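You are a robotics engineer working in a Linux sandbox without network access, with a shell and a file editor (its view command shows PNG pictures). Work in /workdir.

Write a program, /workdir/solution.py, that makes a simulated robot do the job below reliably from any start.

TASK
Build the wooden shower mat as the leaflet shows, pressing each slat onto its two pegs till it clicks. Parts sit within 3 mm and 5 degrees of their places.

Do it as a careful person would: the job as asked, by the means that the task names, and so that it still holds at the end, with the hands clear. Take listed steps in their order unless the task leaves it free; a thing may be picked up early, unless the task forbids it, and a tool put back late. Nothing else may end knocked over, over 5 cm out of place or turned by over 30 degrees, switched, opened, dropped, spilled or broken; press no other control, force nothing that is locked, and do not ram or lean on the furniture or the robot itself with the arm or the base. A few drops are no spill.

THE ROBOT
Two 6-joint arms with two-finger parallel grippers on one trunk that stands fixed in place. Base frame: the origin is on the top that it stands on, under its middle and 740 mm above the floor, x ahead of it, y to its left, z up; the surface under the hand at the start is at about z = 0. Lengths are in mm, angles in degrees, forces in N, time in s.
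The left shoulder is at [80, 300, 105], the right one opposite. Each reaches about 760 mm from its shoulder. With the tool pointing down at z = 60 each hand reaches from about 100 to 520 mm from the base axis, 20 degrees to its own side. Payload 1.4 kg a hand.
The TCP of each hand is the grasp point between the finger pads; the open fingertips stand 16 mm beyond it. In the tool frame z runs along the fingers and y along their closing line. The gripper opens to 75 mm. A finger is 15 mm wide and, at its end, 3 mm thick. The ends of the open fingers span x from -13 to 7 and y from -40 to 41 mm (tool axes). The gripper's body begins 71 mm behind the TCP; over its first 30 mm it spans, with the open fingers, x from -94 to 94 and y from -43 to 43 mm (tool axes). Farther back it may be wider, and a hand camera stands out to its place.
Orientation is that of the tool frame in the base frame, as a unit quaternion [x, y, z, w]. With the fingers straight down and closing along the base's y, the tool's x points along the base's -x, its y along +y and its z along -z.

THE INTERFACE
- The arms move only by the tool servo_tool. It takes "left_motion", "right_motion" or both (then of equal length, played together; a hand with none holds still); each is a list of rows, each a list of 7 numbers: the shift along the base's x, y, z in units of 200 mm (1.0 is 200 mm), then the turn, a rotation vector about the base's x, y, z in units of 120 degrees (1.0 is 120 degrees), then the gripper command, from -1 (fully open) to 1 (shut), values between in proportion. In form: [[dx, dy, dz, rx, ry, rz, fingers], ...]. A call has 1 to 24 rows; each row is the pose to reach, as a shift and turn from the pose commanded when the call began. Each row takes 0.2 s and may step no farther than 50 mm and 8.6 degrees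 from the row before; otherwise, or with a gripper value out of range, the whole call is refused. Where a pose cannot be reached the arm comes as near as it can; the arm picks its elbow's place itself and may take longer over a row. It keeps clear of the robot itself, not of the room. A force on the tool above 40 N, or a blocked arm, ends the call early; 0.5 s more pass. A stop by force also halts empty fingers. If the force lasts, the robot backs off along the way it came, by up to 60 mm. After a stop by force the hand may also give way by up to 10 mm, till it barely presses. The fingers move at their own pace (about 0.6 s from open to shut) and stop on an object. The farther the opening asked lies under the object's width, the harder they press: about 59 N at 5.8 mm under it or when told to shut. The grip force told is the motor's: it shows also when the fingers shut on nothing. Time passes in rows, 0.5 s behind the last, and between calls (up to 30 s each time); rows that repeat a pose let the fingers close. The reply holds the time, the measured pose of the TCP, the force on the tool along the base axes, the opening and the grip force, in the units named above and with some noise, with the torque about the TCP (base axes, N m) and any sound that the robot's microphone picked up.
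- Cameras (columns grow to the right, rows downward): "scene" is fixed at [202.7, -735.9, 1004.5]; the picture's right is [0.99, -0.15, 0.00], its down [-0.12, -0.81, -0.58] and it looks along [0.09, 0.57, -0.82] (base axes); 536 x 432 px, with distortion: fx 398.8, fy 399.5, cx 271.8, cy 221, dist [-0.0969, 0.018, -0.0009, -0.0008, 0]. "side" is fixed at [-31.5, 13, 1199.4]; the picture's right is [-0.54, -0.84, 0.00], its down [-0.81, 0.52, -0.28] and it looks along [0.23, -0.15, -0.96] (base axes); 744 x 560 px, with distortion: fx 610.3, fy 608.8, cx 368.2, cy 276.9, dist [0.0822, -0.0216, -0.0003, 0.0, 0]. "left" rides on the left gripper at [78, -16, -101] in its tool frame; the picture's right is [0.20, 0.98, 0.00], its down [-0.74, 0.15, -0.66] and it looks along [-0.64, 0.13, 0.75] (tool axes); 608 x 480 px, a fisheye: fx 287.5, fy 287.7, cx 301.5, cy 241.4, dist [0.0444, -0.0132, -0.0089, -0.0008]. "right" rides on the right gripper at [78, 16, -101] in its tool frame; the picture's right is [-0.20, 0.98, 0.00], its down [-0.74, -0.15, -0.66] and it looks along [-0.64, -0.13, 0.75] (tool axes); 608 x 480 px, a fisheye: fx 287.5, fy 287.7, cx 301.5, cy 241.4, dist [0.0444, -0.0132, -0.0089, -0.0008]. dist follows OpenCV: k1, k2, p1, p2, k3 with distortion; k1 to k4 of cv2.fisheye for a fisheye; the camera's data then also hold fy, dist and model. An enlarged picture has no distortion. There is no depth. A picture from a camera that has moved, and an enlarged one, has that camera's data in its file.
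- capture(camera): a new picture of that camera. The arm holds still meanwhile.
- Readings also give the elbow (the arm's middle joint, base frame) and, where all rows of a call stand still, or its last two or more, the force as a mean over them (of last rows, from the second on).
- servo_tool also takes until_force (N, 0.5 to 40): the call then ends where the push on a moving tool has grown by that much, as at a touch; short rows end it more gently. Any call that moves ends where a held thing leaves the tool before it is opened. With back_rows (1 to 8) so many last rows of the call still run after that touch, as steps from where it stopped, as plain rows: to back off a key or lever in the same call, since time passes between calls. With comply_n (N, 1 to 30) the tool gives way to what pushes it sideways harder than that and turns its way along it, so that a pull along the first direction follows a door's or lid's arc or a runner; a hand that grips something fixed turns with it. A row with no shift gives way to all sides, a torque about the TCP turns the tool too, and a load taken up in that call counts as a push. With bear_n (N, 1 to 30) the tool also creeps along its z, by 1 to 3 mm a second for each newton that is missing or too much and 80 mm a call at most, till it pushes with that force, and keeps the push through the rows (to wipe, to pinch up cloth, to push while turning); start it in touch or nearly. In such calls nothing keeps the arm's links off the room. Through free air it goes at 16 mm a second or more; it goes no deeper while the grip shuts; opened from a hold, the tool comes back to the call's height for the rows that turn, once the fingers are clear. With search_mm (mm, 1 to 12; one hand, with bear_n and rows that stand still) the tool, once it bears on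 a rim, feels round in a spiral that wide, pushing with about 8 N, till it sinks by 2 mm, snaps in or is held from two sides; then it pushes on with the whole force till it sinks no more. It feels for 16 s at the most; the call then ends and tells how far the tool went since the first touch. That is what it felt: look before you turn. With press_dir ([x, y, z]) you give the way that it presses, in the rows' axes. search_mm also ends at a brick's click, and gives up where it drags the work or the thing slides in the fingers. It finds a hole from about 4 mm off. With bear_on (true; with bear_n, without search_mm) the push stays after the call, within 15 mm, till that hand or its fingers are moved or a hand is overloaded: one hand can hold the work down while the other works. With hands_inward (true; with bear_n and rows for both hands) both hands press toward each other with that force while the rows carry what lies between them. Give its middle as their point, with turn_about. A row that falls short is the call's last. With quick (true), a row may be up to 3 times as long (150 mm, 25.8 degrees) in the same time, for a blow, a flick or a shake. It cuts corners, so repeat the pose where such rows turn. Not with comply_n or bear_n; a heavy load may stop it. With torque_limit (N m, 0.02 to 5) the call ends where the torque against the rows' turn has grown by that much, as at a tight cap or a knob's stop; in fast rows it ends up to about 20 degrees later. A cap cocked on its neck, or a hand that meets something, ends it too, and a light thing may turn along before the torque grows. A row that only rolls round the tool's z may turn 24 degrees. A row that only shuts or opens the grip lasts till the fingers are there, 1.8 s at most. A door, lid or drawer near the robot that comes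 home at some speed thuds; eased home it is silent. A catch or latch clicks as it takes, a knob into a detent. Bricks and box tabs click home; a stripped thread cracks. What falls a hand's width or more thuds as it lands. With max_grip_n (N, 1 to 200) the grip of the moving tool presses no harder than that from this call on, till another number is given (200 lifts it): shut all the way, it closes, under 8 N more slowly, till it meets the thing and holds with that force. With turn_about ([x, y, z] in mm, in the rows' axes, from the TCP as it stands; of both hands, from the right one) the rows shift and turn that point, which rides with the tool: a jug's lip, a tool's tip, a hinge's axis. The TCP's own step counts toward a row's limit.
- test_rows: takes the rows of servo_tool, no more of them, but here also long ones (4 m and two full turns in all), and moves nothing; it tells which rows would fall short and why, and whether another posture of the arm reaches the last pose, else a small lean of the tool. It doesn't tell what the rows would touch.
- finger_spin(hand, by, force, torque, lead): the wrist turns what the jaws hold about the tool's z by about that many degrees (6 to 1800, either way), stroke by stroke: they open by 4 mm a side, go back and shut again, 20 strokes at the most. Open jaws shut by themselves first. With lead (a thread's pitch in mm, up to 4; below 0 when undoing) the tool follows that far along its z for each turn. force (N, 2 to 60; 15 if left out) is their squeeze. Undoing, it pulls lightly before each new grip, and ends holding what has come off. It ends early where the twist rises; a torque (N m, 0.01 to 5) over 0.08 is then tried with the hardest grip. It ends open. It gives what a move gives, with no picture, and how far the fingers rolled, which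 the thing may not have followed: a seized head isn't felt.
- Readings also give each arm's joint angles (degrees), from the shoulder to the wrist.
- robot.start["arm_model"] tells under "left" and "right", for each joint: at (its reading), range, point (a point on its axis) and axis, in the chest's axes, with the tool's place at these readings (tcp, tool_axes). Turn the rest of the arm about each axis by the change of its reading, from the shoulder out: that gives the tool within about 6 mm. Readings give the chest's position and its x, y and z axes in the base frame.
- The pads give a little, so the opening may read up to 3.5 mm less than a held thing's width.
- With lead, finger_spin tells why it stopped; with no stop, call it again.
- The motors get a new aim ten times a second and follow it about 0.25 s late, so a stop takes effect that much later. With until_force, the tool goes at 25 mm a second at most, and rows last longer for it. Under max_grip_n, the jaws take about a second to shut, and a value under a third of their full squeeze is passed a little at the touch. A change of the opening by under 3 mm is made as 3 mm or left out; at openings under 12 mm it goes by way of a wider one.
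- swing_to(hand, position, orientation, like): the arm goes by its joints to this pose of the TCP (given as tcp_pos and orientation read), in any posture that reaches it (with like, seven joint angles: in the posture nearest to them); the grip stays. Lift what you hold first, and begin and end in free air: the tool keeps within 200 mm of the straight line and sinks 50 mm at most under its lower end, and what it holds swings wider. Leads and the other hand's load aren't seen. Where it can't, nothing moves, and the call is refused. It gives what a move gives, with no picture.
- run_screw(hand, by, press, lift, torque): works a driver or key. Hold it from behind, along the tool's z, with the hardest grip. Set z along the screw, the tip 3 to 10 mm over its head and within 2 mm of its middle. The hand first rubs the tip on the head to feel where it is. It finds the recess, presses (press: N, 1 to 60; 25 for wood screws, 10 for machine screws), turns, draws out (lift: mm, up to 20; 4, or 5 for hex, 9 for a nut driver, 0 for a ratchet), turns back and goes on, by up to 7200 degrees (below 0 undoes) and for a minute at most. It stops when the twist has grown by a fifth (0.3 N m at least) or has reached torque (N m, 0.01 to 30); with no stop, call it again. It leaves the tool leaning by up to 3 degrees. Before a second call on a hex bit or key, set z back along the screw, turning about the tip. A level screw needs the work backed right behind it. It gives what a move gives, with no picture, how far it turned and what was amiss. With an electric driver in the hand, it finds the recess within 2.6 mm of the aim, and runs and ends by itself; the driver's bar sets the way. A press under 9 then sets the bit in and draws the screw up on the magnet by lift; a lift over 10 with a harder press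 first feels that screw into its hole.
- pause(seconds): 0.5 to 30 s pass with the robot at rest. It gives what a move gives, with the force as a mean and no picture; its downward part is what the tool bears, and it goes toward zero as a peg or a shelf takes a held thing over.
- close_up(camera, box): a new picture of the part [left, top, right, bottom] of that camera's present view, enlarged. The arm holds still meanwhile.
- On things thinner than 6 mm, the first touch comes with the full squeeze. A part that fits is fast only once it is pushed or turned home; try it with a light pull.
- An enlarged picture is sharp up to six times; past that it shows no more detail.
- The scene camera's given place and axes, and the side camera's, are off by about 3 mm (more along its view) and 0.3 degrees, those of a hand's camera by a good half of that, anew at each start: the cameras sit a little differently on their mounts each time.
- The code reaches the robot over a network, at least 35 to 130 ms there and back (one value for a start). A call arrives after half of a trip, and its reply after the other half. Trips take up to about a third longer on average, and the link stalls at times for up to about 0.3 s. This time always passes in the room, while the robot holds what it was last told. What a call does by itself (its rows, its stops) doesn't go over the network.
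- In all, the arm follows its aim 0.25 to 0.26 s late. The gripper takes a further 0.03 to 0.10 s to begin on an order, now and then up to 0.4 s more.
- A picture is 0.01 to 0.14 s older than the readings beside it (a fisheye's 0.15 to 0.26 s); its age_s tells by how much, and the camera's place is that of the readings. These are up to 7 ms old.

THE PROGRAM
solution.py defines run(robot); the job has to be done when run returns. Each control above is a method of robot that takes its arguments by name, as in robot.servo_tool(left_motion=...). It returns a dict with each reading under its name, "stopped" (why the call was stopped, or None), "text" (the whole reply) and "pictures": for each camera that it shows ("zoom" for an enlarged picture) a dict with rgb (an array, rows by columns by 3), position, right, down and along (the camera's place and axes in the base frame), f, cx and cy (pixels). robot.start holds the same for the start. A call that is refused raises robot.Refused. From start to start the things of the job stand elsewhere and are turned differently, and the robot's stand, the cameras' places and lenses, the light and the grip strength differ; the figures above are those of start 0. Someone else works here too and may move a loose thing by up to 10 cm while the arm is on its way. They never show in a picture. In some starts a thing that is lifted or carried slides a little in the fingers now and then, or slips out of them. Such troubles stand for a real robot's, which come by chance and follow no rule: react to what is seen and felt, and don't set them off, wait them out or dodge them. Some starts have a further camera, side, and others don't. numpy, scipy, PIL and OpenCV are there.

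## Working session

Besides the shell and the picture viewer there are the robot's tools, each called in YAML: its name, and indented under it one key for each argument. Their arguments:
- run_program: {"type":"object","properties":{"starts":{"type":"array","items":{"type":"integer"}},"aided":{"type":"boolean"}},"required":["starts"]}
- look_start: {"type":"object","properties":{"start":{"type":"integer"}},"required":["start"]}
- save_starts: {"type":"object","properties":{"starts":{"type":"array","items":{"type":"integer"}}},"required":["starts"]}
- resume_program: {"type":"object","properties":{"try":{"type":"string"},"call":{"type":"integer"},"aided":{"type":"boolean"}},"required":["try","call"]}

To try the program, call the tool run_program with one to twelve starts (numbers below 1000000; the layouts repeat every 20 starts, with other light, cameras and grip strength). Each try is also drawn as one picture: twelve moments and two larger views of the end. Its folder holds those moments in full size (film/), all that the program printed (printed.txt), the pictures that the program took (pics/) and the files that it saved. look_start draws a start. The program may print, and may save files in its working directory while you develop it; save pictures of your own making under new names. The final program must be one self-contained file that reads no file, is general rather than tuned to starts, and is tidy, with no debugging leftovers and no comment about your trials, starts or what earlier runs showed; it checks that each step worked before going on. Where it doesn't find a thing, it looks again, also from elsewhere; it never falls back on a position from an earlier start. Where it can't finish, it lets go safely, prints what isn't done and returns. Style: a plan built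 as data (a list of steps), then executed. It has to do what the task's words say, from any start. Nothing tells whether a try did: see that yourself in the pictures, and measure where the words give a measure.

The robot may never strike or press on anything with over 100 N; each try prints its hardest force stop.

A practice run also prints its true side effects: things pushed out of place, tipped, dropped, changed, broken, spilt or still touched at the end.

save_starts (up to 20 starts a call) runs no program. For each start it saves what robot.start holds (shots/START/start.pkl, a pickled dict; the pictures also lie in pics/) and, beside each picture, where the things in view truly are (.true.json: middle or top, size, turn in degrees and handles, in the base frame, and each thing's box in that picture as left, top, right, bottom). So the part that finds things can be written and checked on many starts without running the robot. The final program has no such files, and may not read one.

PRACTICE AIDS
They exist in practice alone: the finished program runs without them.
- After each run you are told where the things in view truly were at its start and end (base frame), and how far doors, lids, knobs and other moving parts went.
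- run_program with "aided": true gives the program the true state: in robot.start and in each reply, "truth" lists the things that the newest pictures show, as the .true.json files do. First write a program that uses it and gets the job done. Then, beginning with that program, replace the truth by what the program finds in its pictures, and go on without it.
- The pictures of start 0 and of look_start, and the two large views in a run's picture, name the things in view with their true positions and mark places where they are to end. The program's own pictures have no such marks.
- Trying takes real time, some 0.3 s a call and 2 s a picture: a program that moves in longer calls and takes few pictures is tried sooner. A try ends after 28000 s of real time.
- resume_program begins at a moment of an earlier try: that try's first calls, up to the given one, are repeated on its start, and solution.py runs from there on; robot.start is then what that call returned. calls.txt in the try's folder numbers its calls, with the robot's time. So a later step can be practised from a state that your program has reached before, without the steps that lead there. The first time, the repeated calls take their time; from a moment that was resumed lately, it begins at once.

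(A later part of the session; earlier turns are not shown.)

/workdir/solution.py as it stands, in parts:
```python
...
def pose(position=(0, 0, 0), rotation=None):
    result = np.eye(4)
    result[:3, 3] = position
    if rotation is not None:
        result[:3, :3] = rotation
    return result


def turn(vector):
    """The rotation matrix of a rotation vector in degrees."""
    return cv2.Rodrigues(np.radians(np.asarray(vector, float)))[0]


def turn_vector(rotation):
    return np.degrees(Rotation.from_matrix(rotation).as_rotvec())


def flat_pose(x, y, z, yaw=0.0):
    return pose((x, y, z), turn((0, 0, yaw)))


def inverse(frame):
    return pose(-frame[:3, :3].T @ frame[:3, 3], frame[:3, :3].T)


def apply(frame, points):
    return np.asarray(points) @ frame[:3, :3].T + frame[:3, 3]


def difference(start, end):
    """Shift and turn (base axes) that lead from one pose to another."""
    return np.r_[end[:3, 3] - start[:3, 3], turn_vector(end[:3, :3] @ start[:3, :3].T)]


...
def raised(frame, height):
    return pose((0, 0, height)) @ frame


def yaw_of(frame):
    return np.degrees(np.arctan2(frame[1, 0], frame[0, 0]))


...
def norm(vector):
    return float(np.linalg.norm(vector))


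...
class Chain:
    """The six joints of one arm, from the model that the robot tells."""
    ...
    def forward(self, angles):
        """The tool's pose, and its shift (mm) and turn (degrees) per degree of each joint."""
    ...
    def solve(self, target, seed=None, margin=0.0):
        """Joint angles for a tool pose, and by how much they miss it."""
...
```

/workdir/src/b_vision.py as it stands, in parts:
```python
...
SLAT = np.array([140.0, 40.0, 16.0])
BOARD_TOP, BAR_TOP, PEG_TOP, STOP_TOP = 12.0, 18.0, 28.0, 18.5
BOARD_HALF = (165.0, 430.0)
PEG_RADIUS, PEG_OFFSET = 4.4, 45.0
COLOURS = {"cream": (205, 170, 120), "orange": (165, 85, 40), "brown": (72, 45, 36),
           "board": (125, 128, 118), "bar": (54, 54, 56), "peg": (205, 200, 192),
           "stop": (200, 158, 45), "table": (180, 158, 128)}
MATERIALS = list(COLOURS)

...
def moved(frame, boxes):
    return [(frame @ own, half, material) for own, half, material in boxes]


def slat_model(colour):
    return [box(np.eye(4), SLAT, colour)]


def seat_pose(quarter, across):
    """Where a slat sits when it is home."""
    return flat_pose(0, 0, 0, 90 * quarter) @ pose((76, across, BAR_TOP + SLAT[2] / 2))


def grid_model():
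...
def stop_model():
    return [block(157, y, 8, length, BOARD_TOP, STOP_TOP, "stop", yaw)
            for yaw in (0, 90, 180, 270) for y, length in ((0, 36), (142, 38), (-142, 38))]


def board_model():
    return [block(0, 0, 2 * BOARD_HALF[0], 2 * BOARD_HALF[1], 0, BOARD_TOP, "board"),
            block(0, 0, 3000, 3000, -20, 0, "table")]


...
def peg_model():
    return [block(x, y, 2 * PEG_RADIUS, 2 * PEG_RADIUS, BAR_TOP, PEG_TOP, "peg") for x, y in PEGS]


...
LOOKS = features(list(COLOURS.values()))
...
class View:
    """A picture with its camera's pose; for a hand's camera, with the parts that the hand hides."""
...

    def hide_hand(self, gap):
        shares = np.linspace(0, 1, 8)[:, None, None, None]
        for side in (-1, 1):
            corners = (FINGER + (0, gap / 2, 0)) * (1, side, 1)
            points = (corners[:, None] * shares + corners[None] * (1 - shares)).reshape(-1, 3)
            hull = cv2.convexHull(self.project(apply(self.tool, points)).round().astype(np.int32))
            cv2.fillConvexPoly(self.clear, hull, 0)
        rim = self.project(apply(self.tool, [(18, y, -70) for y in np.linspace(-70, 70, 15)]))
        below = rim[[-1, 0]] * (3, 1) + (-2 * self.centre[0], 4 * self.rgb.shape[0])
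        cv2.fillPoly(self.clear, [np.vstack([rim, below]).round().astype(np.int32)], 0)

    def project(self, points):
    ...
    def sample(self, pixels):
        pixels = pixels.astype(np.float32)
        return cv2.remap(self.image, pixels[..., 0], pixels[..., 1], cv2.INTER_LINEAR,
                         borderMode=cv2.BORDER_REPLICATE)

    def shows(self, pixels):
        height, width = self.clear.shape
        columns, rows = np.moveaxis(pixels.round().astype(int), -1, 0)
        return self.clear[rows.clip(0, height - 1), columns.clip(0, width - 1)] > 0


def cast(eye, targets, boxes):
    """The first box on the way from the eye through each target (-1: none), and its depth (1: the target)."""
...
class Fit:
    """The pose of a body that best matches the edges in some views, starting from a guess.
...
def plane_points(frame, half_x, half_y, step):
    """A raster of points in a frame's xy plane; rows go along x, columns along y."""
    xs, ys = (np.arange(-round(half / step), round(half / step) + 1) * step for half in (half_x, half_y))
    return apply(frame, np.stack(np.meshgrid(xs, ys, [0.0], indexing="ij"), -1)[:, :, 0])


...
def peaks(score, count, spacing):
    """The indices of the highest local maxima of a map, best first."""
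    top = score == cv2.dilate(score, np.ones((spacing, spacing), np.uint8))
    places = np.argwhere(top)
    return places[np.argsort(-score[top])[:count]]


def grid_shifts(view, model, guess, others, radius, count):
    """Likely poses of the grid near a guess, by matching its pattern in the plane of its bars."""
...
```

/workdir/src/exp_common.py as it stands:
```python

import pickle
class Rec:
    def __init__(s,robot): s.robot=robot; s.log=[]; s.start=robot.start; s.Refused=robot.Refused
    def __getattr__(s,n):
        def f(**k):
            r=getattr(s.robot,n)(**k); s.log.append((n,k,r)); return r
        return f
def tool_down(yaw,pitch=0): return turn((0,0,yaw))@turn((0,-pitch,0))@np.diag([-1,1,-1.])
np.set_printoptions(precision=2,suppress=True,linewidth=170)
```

View /workdir/v/a.png

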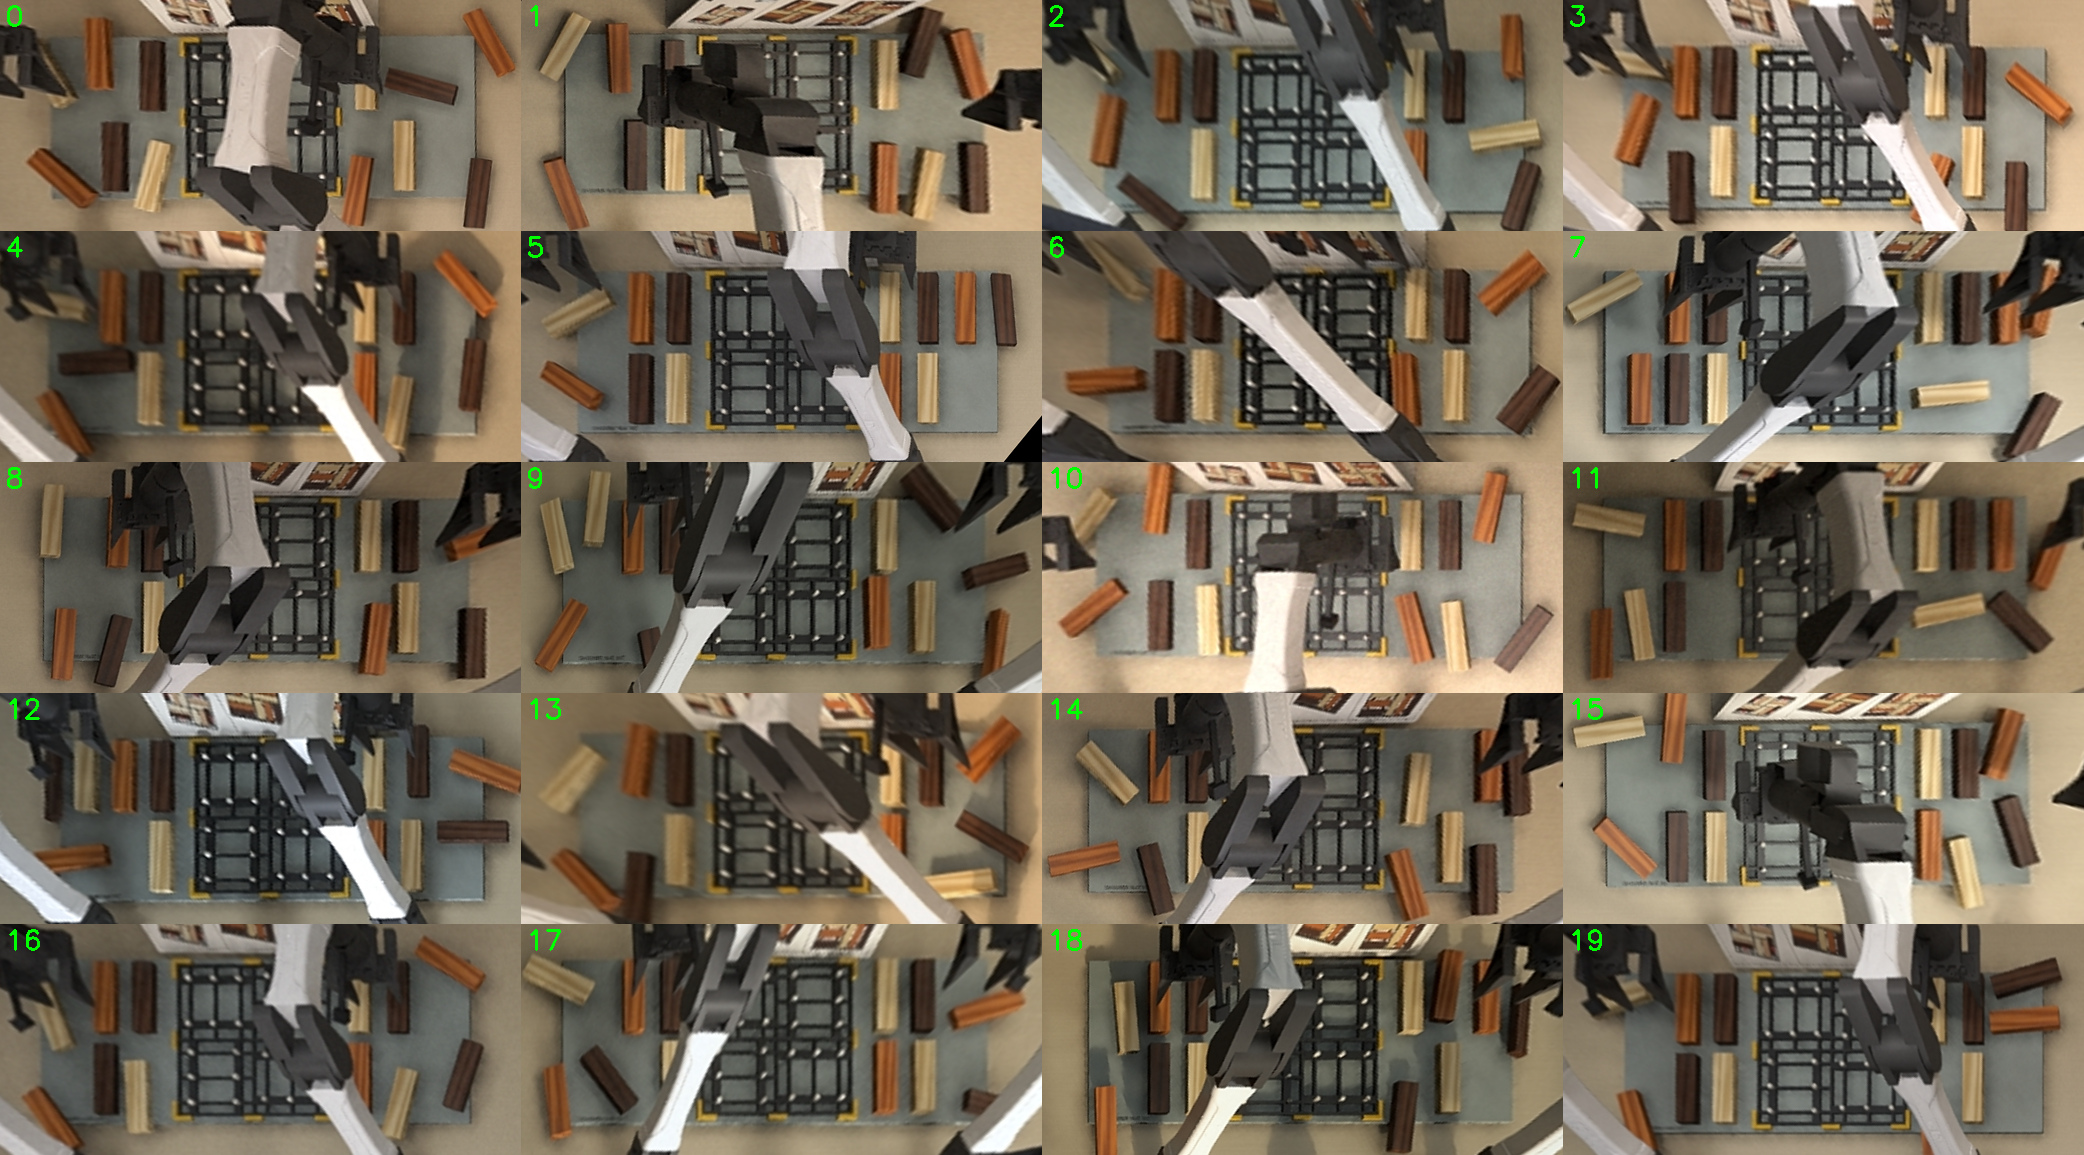

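```bash
cd /workdir
python3 - <<'E'
s=open('src/b_vision.py').read()
a=s.index('COLOURS = {'); b=s.index('MATERIALS = list')
s=s[:a]+'''COLOURS = {"cream": (190, 158, 110), "orange": (165, 93, 48), "brown": (72, 48, 38),
           "board": (125, 128, 118), "bar": (54, 54, 54), "peg": (205, 200, 190),
           "stop": (200, 158, 50), "table": (190, 172, 142)}
'''+s[b:]
s+='''

def slat_marks(view, plane, half_x, half_y, count, hidden=()):
    """Places in a plane where a slat-sized patch is more wood-coloured than all that is round it."""
    step, marks = 2.5, []
    points = plane_points(plane, half_x + 85, half_y + 85, step)
    pixels = view.project(points)
    valid = view.shows(pixels)
    valid &= (cast(view.camera[:3, 3], points.reshape(-1, 3), hidden)[0] < 0).reshape(valid.shape)
    wood = view.sample(pixels) @ np.float32([-0.3, 1.0, 1.3])
    layers = np.stack([wood * valid, valid], -1).astype(np.float32)
    middle = (np.array(wood.shape[::-1]) - 1) / 2
    for yaw in range(0, 180, 5):
        cos, sin = abs(np.cos(np.radians(yaw))), abs(np.sin(np.radians(yaw)))
        size = (np.array([[cos, sin], [sin, cos]]) @ wood.shape[::-1]).astype(int)
        warp = cv2.getRotationMatrix2D(tuple(middle), -yaw, 1)
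        warp[:, 2] += (size - 1) / 2 - middle
        turned = cv2.warpAffine(layers, warp, tuple(size))

        def patch(length, width, along=0, across=0):
            sums = np.roll(cv2.blur(turned, (width, length)), (-along, -across), (0, 1))
            return sums[..., 0] / (sums[..., 1] + 1e-3), sums[..., 1]

        pairs = [((17, 9, along, 0), (17, 3, along, side * 11)) for along in (-18, 0, 18) for side in (-1, 1)]
        pairs += [((9, 9, end * 21, 0), (3, 11, end * 31, 0)) for end in (-1, 1)]
        score = 0
        for inner, outer in pairs:
            (inside, inside_seen), (outside, outside_seen) = patch(*inner), patch(*outer)
            contrast = (inside - outside) / (np.abs(inside - outside) + 0.2)
            score = score + np.where(np.minimum(inside_seen, outside_seen) > 0.4, contrast, 0.15) / len(pairs)
        back = cv2.invertAffineTransform(warp)
        for row, column in peaks(score.astype(np.float32), 3 * count, 15):
            y, x = (back @ (column, row, 1) - middle) * step
            if abs(x) <= half_x and abs(y) <= half_y and score[row, column] > 0.3:
                marks.append((score[row, column], plane @ flat_pose(x, y, 0, yaw)))
    chosen = []
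    for _, mark in sorted(marks, key=lambda mark: -mark[0]):
        if len(chosen) < count and not any(overlapping(mark, other) for other in chosen):
            chosen.append(mark)
    return chosen


def axis_distance(one, other):
    """The least distance between the long axes of two slats, seen from above."""
    line = np.linspace(-50, 50, 21)[:, None] * (1, 0, 0)
    return np.linalg.norm((apply(one, line)[:, None] - apply(other, line)[None])[..., :2], axis=2).min()


def overlapping(one, other):
    return axis_distance(one, other) < 28


def resting_poses(grid, mark):
    """The ways a slat can lie at a place: on the board, on the table, or tilted over an edge of the board."""
    local = inverse(grid) @ mark
    x, y, yaw = local[0, 3], local[1, 3], yaw_of(local)
    level = flat_pose(x, y, BOARD_TOP + SLAT[2] / 2, yaw)
    beyond = np.abs((x, y)) - BOARD_HALF
    poses = [level] if beyond.max() < 10 else []
    for axis in (0, 1):
        outward = np.eye(3)[axis] * np.sign(local[axis, 3])
        extent = np.abs(outward @ level[:3, :3]) @ SLAT / 2
        if -12 < beyond[axis] < extent + 5:
            tilt = 0.0
            for _ in range(4):
                run = (beyond[axis] - SLAT[2] / 2 * np.sin(tilt)) / np.cos(tilt) + extent
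                tilt = np.arcsin(min(BOARD_TOP / max(run, 1.0), 0.62))
            height = extent * np.sin(tilt) + SLAT[2] / 2 * np.cos(tilt)
            lean = turn(np.cross((0, 0, 1), outward) * np.degrees(tilt))
            poses.append(pose((x, y, height), lean @ level[:3, :3]))
    if beyond.max() > 15:
        poses.append(raised(level, -BOARD_TOP))
    return [grid @ one for one in poses]


def board_look(view, grid):
    """The board's colour in this picture, as a reference for the light."""
    pixels = view.project(plane_points(raised(grid, BOARD_TOP), 155, 420, 6))
    looks = view.sample(pixels)[view.shows(pixels)]
    if len(looks) < 100:
        return LOOKS[MATERIALS.index("board")]
    looks = looks[looks[:, 0] > np.percentile(looks[:, 0], 35)]
    return np.median(looks[looks[:, 1] <= np.percentile(looks[:, 1], 50)], axis=0)


def slat_colour(view, frame, reference):
    """The colour of the slat that lies there, or None if it isn't one."""
    pixels = view.project(plane_points(frame @ pose((0, 0, SLAT[2] / 2)), 55, 12, 3))
    looks = view.sample(pixels)[view.shows(pixels)]
    if len(looks) < 30:
        return None
    look = np.median(looks, axis=0) - reference + LOOKS[MATERIALS.index("board")]
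    distances = np.linalg.norm((LOOKS[:3] - look) * (0.7, 1, 1), axis=1)
    return MATERIALS[distances.argmin()] if distances.min() < 0.4 else None
'''
open('src/b_vision.py','w').write(s)
E
cat > src/c_arm.py <<'E'


# ---------------------------------------------------------------- an arm

PLAY = np.array([0.45, 1.35, 1.0, 0.9, 0.9, 0.85])    # degrees by which friction lets each joint trail its command
OPEN = 75.0


class Arm:
    """One arm: what it was told, what it reads, and how far its readings are known to be off."""

    def __init__(self, robot, hand):
        self.robot, self.hand = robot, hand
        self.chain = Chain(robot.start, hand)
        self.read(robot.start)
        self.command, self.opening = self.tool, OPEN
        self.lessons = []

    def read(self, reply):
        self.reply = reply
        self.tool = pose(reply[self.hand + "_tcp_pos"],
                         Rotation.from_quat(reply[self.hand + "_orientation"]).as_matrix())
        self.gap = reply[self.hand + "_finger_gap"]
        self.angles = self.chain.solve(self.tool, np.array(reply[self.hand + "_joint angles"])[self.chain.used])[0]

    def send(self, poses, **options):
        """Play these poses as rows; False if the call ended early."""
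        for first in range(0, len(poses), 24):
            part = poses[first:first + 24]
            rows = [(difference(self.command, one) / (200, 200, 200, 120, 120, 120)).tolist()
                    + [1 - 2 * self.opening / OPEN] for one in part]
            self.read(self.robot.servo_tool(**{self.hand + "_motion": rows}, **options))
            if self.reply["stopped"] or "out of reach" in self.reply["text"]:
                self.command = self.tool
                return False
            self.command = part[-1]
        return True

    def commanded_angles(self):
        return self.chain.solve(self.command, self.angles)[0]

    def drive(self, waypoints, pace=35.0, **options):
        """Command the joints through these angles, with at most pace mm a row."""
        poses, start = [], self.commanded_angles()
        for end in waypoints:
            end = np.clip(end, self.chain.limits[:, 0] + 0.3, self.chain.limits[:, 1] - 0.3)
            dense = [self.chain.forward(start + (end - start) * share)[0] for share in np.linspace(0, 1, 9)]
            steps = np.array([difference(a, b) for a, b in zip(dense, dense[1:])]) * 8
            count = int(max(np.linalg.norm(steps[:, :3], axis=1).max() / pace,
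                            np.linalg.norm(steps[:, 3:], axis=1).max() / 6.5)) + 1
            poses += [self.chain.forward(start + (end - start) * (i + 1) / count)[0] for i in range(count)]
            start = end
        return self.send(poses, **options)

    def grip(self, opening):
        self.opening = opening
        self.send([self.command] * 4)

    def learn(self, true_tool):
        """Note how far the joints truly are from their readings in this posture."""
        self.lessons.append((self.angles, self.chain.solve(true_tool, self.angles, -20)[0] - self.angles))

    def error(self, angles):
        if not self.lessons:
            return np.zeros(6)
        places, errors = (np.array(column) for column in zip(*self.lessons))
        weights = 1 / (0.3 + np.linalg.norm((places - angles) / (40, 12, 20, 20, 20, 60), axis=1)) ** 3
        weights *= 0.9 ** np.minimum(np.arange(len(weights))[::-1], 15)
        return weights @ errors / weights.sum()

    def true_tool(self):
        return self.chain.forward(self.angles + self.error(self.angles))[0]

    def angles_for(self, target, margin=0.0):
        """The readings at which the tool truly is at the target, and by how much the arm would miss it."""
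        angles = self.chain.solve(target, margin=-8)[0]
        for _ in range(2):
            error = self.error(angles)
            angles = self.chain.solve(target, angles, -8)[0] - error
        angles = np.clip(angles, self.chain.limits[:, 0] + margin, self.chain.limits[:, 1] - margin)
        return angles, norm(difference(self.chain.forward(angles + error)[0], target) * (1, 1, 1, 3, 3, 3))

    def nudge(self, goal, least=0.08):
        """Command each joint that is off its goal so far past it that friction stops it there."""
        change = goal - self.angles
        moving = np.abs(change) > least
        self.drive([np.where(moving, goal + PLAY * np.sign(change), self.angles)], pace=12)

    def view(self, zoom=None):
        if zoom is None:
            picture = self.robot.capture(camera=self.hand)["pictures"][self.hand]
        else:
            picture = self.robot.close_up(camera=self.hand, box=zoom)["pictures"]["zoom"]
        view = View(picture, self.tool, self.gap)
        view.correct(self.true_tool())
        return view
E
python3 - <<'E'
s=open('/workdir/src/b_vision.py').read()
s=s.replace('''    def hide_hand(self, gap):''','''    def correct(self, tool):
        """Carry the camera along to a better estimate of the tool's pose."""
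        self.camera, self.tool = tool @ inverse(self.tool) @ self.camera, tool

    def hide_hand(self, gap):''')
open('/workdir/src/b_vision.py','w').write(s)
E
cat > src/exp2.py <<'E'
def grasp(a,p,d=10): return pose((a,0,8-d))@pose((0,0,0),turn((0,-p,0))@np.diag([-1,1,-1.]))@pose((0,0,-16))
def run(robot):
    T=robot.start['truth']; robot=Rec(robot)
    try: go(robot,T)
    finally: pickle.dump(robot.log,open('log.pkl','wb'))
def go(robot,T):
    A=Arm(robot,'left')
    g=[t for t in T if t['name']=='drainage grid'][0]; G=flat_pose(*g['centre'][:2],0)
    model=grid_model()+stop_model()+board_model()+peg_model()
    def locate(v,others=[]):
        for k,g in enumerate([G]*bool(A.lessons)+grid_shifts(v,model,G,others,30,3)):
            f=Fit([v],model,g,[10,10,10,4,4,4],others,reaches=(16,10,6,3),pivot=v.tool[:3,3])
            if f.share>0.7: break
        print('  locate',k,f.count,round(f.share,2),difference(v.tool,G@inverse(f.pose)@v.tool))
        if f.share>0.6: v.correct(G@inverse(f.pose)@v.tool); A.learn(v.tool)
    def to(T,n=2):
        q,m=A.angles_for(T); A.drive([q])
        for i in range(n): A.nudge(q); print('   nudge',A.angles-q)
    to(G@pose((0,120,110),tool_down(-30,10)),0); locate(A.view())
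    t=T[0]; S=flat_pose(*t['centre'],t['yaw']); gr=grasp(0,15)
    for h in (45,18):
        to(raised(S@gr,h),1); v=A.view()
        S=slat_marks(v,raised(S,4),30,30,1)[0]; S=raised(S,-4)
        if abs((yaw_of(S)-t['yaw']+180)%360-180)>90: S=S@flat_pose(0,0,0,180)
        f=Fit([v],slat_model('cream'),S,[8,8,4,2,2,6],moved(G,model)); S=f.pose
        print('slat',S[:3,3],turn_vector(S[:3,:3]),f.count,f.share,f.spread)
    A.grip(56)
    to(S@gr,2); v=A.view(); f=Fit([v],slat_model('cream'),S,[8,8,4,2,2,6],moved(G,model)); print('at grasp',difference(f.pose@gr,v.tool))
    A.grip(0); print(A.gap,A.reply['left_grasp_force'])
    H=inverse(gr)
    def held(v,H):
        f=Fit([v],slat_model('cream'),v.tool@H,[5,2,4,3,5,2],moved(G,model)); H=inverse(v.tool)@f.pose
        print('  held',difference(inverse(gr),H),f.count,round(f.share,2),f.spread); return H
    to(raised(S@gr,50),0); H=held(A.view(),H)
    to(pose((330,60,200),tool_down(-60,60)),0); to(pose((330,0,330),tool_down(-70,115)),0)
    v=View(robot.start['pictures']['scene']); u=v.project(A.true_tool()[:3,3]); robot.close_up(camera='scene',box=[u[0]-45,u[1]-36,u[0]+45,u[1]+36])
    to(pose((330,60,200),tool_down(-60,60)),0)
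    seat=G@seat_pose(1,26)@flat_pose(0,0,0,180)
    for h,n in ((45,0),(20,2),(15,2),(13,2),(13,2)):
        to(raised(seat@inverse(H),h),n); v=A.view(); locate(v,moved(v.tool@H,slat_model('cream'))); H=held(v,H)
        print('hover',h,difference(seat,v.tool@H))
    for force in (4,12,25):
        A.send([A.command]*10,bear_n=force,press_dir=[0,0,-1]); print(A.reply['text'].split('right_tcp')[0],A.reply['text'].split('chest axes')[1],A.reply['stopped'])
        v=A.view(); locate(v,moved(v.tool@H,slat_model('cream'))); H=held(v,H)
        print('pressed',force,difference(seat,v.tool@H))
    A.command=A.tool; A.grip(46); A.view(); to(raised(A.true_tool(),40),0); A.view()
E
cat src/[a-c]_*.py src/exp_common.py src/exp2.py > solution.py
```

```text
(no output)
```

run_program:
  starts: [0]
  aided: true

```text
start 0: the program ran to its end; ended at 44 s after 48 calls; force stops 1, the hardest at 64 N; side effects: none; picture: runs/006_start0/film.png
truly, at the start (base frame, mm): cream slat middle [252.0, 167.0, 20.0], turned -14.0 degrees; cream slat middle [290.0, -336.0, 20.0], turned 0.0 degrees; cream slat middle [460.0, 378.0, 20.0], turned 31.0 degrees; cream slat middle [453.0, -260.0, 20.0], turned 0.0 degrees; orange slat middle [248.0, 352.0, 20.0], turned -131.0 degrees; orange slat middle [220.0, -240.0, 20.0], turned 171.0 degrees; orange slat middle [498.0, 277.0, 20.0], turned -178.0 degrees; orange slat middle [519.0, -506.0, 14.0], turned 30.0 degrees; brown slat middle [290.0, 246.0, 20.0], turned 0.0 degrees; brown slat middle [213.0, -481.0, 18.0], turned 173.0 degrees; brown slat middle [453.0, 170.0, 20.0], turned 0.0 degrees; brown slat middle [429.0, -370.0, 20.0], turned -105.0 degrees; drainage grid middle [370.0, -45.0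, 20.0], turned -90.0 degrees; shower mat kit board middle [370.0, -45.0, 10.0], turned -90.0 degrees; leaflet middle [642.0, -65.0, 133.0], turned -90.0 degrees
truly, at the end (base frame, mm): cream slat middle [356.0, 25.0, 33.0], turned -90.0 degrees; cream slat middle [290.0, -336.0, 20.0], turned 0.0 degrees; cream slat middle [460.0, 378.0, 20.0], turned 31.0 degrees; cream slat middle [453.0, -260.0, 20.0], turned 0.0 degrees; orange slat middle [248.0, 352.0, 20.0], turned -131.0 degrees; orange slat middle [220.0, -240.0, 20.0], turned 171.0 degrees; orange slat middle [498.0, 277.0, 20.0], turned -178.0 degrees; orange slat middle [519.0, -506.0, 14.0], turned 30.0 degrees; brown slat middle [290.0, 246.0, 20.0], turned 0.0 degrees; brown slat middle [213.0, -481.0, 18.0], turned 174.0 degrees; brown slat middle [453.0, 170.0, 20.0], turned 0.0 degrees; brown slat middle [429.0, -370.0, 20.0], turned -105.0 degrees; drainage grid middle [370.0, -45.0, 20.0], turned -90.0 degrees; shower mat kit board middle [370.0, -45.0, 10.0], turned -90.0 degrees; leaflet middle [642.0, -65.0, 133.0], turned -90.0 degrees
.36]
  held [-1.23 -3.81 -0.62  0.11 -1.28  0.12] 79 0.99 [0.28 0.24 0.51 1.61 0.38 0.22]
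hover 15 [-2.63  4.37  9.9   0.06  0.53 -0.37]
   nudge [ 0.26 -0.41  0.99 -0.38  0.14  0.15]
   nudge [-0.09 -0.03  0.4  -0.14 -0.03  0.05]
  locate 0 986 0.88 [-0.49 -0.03  0.83 -0.   -0.09 -0.14]
  held [-1.15 -3.59 -0.87  0.34 -1.03  0.08] 74 0.94 [0.36 0.29 0.59 1.96 0.37 0.24]
hover 13 [-1.06  1.64 12.37  0.41  0.36 -0.04]
   nudge [-0.04  0.08  0.18  0.34  0.15  0.06]
   nudge [-0.05  0.05  0.08  0.24  0.02  0.  ]
  locate 0 967 0.88 [-0.81  0.64 -1.05  0.24  0.24 -0.13]
  held [-0.97 -3.27 -0.55 -0.13 -1.01  0.16] 74 0.96 [0.39 0.27 0.56 1.84 0.37 0.24]
hover 13 [-1.43  2.15 10.85  0.54  0.02 -0.05]
clock: 36.7
left_tcp_pos: [348.6, 17.9, 53.9]
left_orientation: [0.708, 0.688, -0.093, 0.132]
left_ft_force: [6.3, -5.5, 6.3]
left_mean force: [3.8, -3.86, 2.28]
left_ft_torque: [0.41, 0.09, 0.0]
left_finger_gap: 39.1
left_grasp_force: 59.1
left_joint angles: [44.3, 22.9, 0.0, 92.7, 49.3, 79.1, -45.8]
left_elbow: [148.1, 213.9, 348.0]
 : [[1.0, 0.0, 0.0001], [0.0, 1.0, 0.0], [-0.0001, 0.0, 1.0]] None
  locate 0 979 0.87 [-0.55  0.07  0.37  0.07  0.09 -0.13]
  held [-1.07 -3.66 -1.07  0.47  0.77 -0.02] 70 0.92 [0.33 0.28 0.56 1.71 0.38 0.24]
pressed 4 [ 5.83 -5.05 10.49  0.51 -1.16 -0.03]
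clock: 39.5
left_tcp_pos: [348.2, 17.9, 53.0]
left_orientation: [0.707, 0.686, -0.092, 0.143]
left_ft_force: [3.3, -3.8, 13.6]
left_mean force: [4.28, -4.31, 11.16]
left_ft_torque: [0.47, 0.25, -0.05]
left_finger_gap: 39.1
left_grasp_force: 58.4
left_joint angles: [44.4, 21.8, 0.0, 94.6, 47.2, 79.1, -45.8]
left_elbow: [144.2, 216.9, 350.0]
 : [[1.0, 0.0, 0.0001], [0.0, 1.0, 0.0], [-0.0001, 0.0, 1.0]] None
  locate 0 966 0.87 [-0.25  0.25  1.41 -0.03  0.02 -0.11]
  held [-0.88 -3.89 -1.04  0.65  1.63 -0.01] 69 0.91 [0.35 0.27 0.57 1.71 0.38 0.23]
pressed 12 [ 5.64 -5.01 10.61  0.46 -2.02 -0.01]
clock: 42.2
left_tcp_pos: [347.8, 17.7, 51.2]
left_orientation: [0.706, 0.684, -0.092, 0.157]
left_ft_force: [-1.4, 1.6, 25.2]
left_mean force: [0.18, -0.08, 21.2]
left_ft_torque: [0.5, 0.42, -0.08]
left_finger_gap: 39.1
left_grasp_force: 58.7
left_joint angles: [44.4, 20.3, 0.0, 97.3, 44.2, 79.1, -45.7]
left_elbow: [140.0, 222.2, 353.1]
 : [[1.0, 0.0, 0.0003], [0.0, 1.0, 0.0], [-0.0003, 0.0, 1.0]] None
  locate 0 976 0.86 [-0.33  0.49  2.61 -0.03 -0.03 -0.11]
  held [-0.71 -4.   -1.45  1.14  2.7   0.04] 77 0.95 [0.36 0.26 0.53 1.63 0.34 0.22]
pressed 25 [ 5.33 -4.98 10.88  0.35 -2.77 -0.11]
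```

```bash
cd /workdir; cat runs/*6_start0/printed.txt | cut -c1-250
```

```text
  locate 0 1497 0.88 [-0.17  9.89 -2.15  2.2   1.89  1.25]
   nudge [ 0.31  0.1  -0.2   0.35  0.29  0.66]
slat [257.52 163.21  24.38] [  0.95   2.12 -13.96] 89 0.6953125 [0.47 0.26 0.82 1.53 0.53 0.28]
   nudge [ 0.01  0.84  0.12  0.03 -0.01  0.39]
slat [248.9 165.1  21.8] [  0.94   1.26 -14.21] 122 0.953125 [0.28 0.19 0.53 1.31 0.45 0.18]
   nudge [ 0.04  0.28 -0.21  0.29 -0.29 -0.03]
   nudge [ 0.05 -0.09  0.13  0.03  0.17  0.25]
at grasp [-1.54  2.54 -2.89  0.3   0.78  0.22]
39.3 59.0
  held [-1.37 -2.74 -1.82  0.02 -0.41  0.34] 63 0.78 [0.31 0.4  0.52 1.87 0.39 0.37]
  locate 0 1150 0.87 [ 7.85 -2.    2.41 -1.47 -0.83  1.79]
  held [-1.23 -4.32 -2.13  0.28 -0.22  0.57] 70 0.96 [0.32 0.26 0.47 1.53 0.35 0.24]
hover 45 [ 5.56 -5.05 48.34 -3.21 -0.43  3.22]
   nudge [ 0.11 -0.32  0.82 -0.08  0.1   0.22]
   nudge [-0.26 -0.16  0.55  0.11 -0.2  -0.12]
  locate 0 945 0.88 [-3.97  4.43 -3.24  1.89  0.83 -1.72]
  held [-2.23 -3.56 -2.01  0.24 -0.41  0.2 ] 67 0.97 [0.33 0.25 0.61 1.53 0.44 0.22]
hover 20 [-5.01  6.88 15.27  1.9   1.34 -1.24]
   nudge [-0.02  0.11  0.18  0.53  0.25  0.04]
   nudge [ 0.    0.1   0.22  0.16  0.1  -0.13]
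  locate 0 935 0.88 [-1.06  2.01 -1.74  0.52  0.38 -0.36]
  held [-1.23 -3.81 -0.62  0.11 -1.28  0.12] 79 0.99 [0.28 0.24 0.51 1.61 0.38 0.22]
hover 15 [-2.63  4.37  9.9   0.06  0.53 -0.37]
   nudge [ 0.26 -0.41  0.99 -0.38  0.14  0.15]
   nudge [-0.09 -0.03  0.4  -0.14 -0.03  0.05]
  locate 0 986 0.88 [-0.49 -0.03  0.83 -0.   -0.09 -0.14]
  held [-1.15 -3.59 -0.87  0.34 -1.03  0.08] 74 0.94 [0.36 0.29 0.59 1.96 0.37 0.24]
hover 13 [-1.06  1.64 12.37  0.41  0.36 -0.04]
   nudge [-0.04  0.08  0.18  0.34  0.15  0.06]
   nudge [-0.05  0.05  0.08  0.24  0.02  0.  ]
  locate 0 967 0.88 [-0.81  0.64 -1.05  0.24  0.24 -0.13]
  held [-0.97 -3.27 -0.55 -0.13 -1.01  0.16] 74 0.96 [0.39 0.27 0.56 1.84 0.37 0.24]
hover 13 [-1.43  2.15 10.85  0.54  0.02 -0.05]
clock: 36.7
left_tcp_pos: [348.6, 17.9, 53.9]
left_orientation: [0.708, 0.688, -0.093, 0.132]
left_ft_force: [6.3, -5.5, 6.3]
left_mean force: [3.8, -3.86, 2.28]
left_ft_torque: [0.41, 0.09, 0.0]
left_finger_gap: 39.1
left_grasp_force: 59.1
left_joint angles: [44.3, 22.9, 0.0, 92.7, 49.3, 79.1, -45.8]
left_elbow: [148.1, 213.9, 348.0]
 : [[1.0, 0.0, 0.0001], [0.0, 1.0, 0.0], [-0.0001, 0.0, 1.0]] None
  locate 0 979 0.87 [-0.55  0.07  0.37  0.07  0.09 -0.13]
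  held [-1.07 -3.66 -1.07  0.47  0.77 -0.02] 70 0.92 [0.33 0.28 0.56 1.71 0.38 0.24]
pressed 4 [ 5.83 -5.05 10.49  0.51 -1.16 -0.03]
clock: 39.5
left_tcp_pos: [348.2, 17.9, 53.0]
left_orientation: [0.707, 0.686, -0.092, 0.143]
left_ft_force: [3.3, -3.8, 13.6]
left_mean force: [4.28, -4.31, 11.16]
left_ft_torque: [0.47, 0.25, -0.05]
left_finger_gap: 39.1
left_grasp_force: 58.4
left_joint angles: [44.4, 21.8, 0.0, 94.6, 47.2, 79.1, -45.8]
left_elbow: [144.2, 216.9, 350.0]
 : [[1.0, 0.0, 0.0001], [0.0, 1.0, 0.0], [-0.0001, 0.0, 1.0]] None
  locate 0 966 0.87 [-0.25  0.25  1.41 -0.03  0.02 -0.11]
  held [-0.88 -3.89 -1.04  0.65  1.63 -0.01] 69 0.91 [0.35 0.27 0.57 1.71 0.38 0.23]
pressed 12 [ 5.64 -5.01 10.61  0.46 -2.02 -0.01]
clock: 42.2
left_tcp_pos: [347.8, 17.7, 51.2]
left_orientation: [0.706, 0.684, -0.092, 0.157]
left_ft_force: [-1.4, 1.6, 25.2]
left_mean force: [0.18, -0.08, 21.2]
left_ft_torque: [0.5, 0.42, -0.08]
left_finger_gap: 39.1
left_grasp_force: 58.7
left_joint angles: [44.4, 20.3, 0.0, 97.3, 44.2, 79.1, -45.7]
left_elbow: [140.0, 222.2, 353.1]
 : [[1.0, 0.0, 0.0003], [0.0, 1.0, 0.0], [-0.0003, 0.0, 1.0]] None
  locate 0 976 0.86 [-0.33  0.49  2.61 -0.03 -0.03 -0.11]
  held [-0.71 -4.   -1.45  1.14  2.7   0.04] 77 0.95 [0.36 0.26 0.53 1.63 0.34 0.22]
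pressed 25 [ 5.33 -4.98 10.88  0.35 -2.77 -0.11]
```

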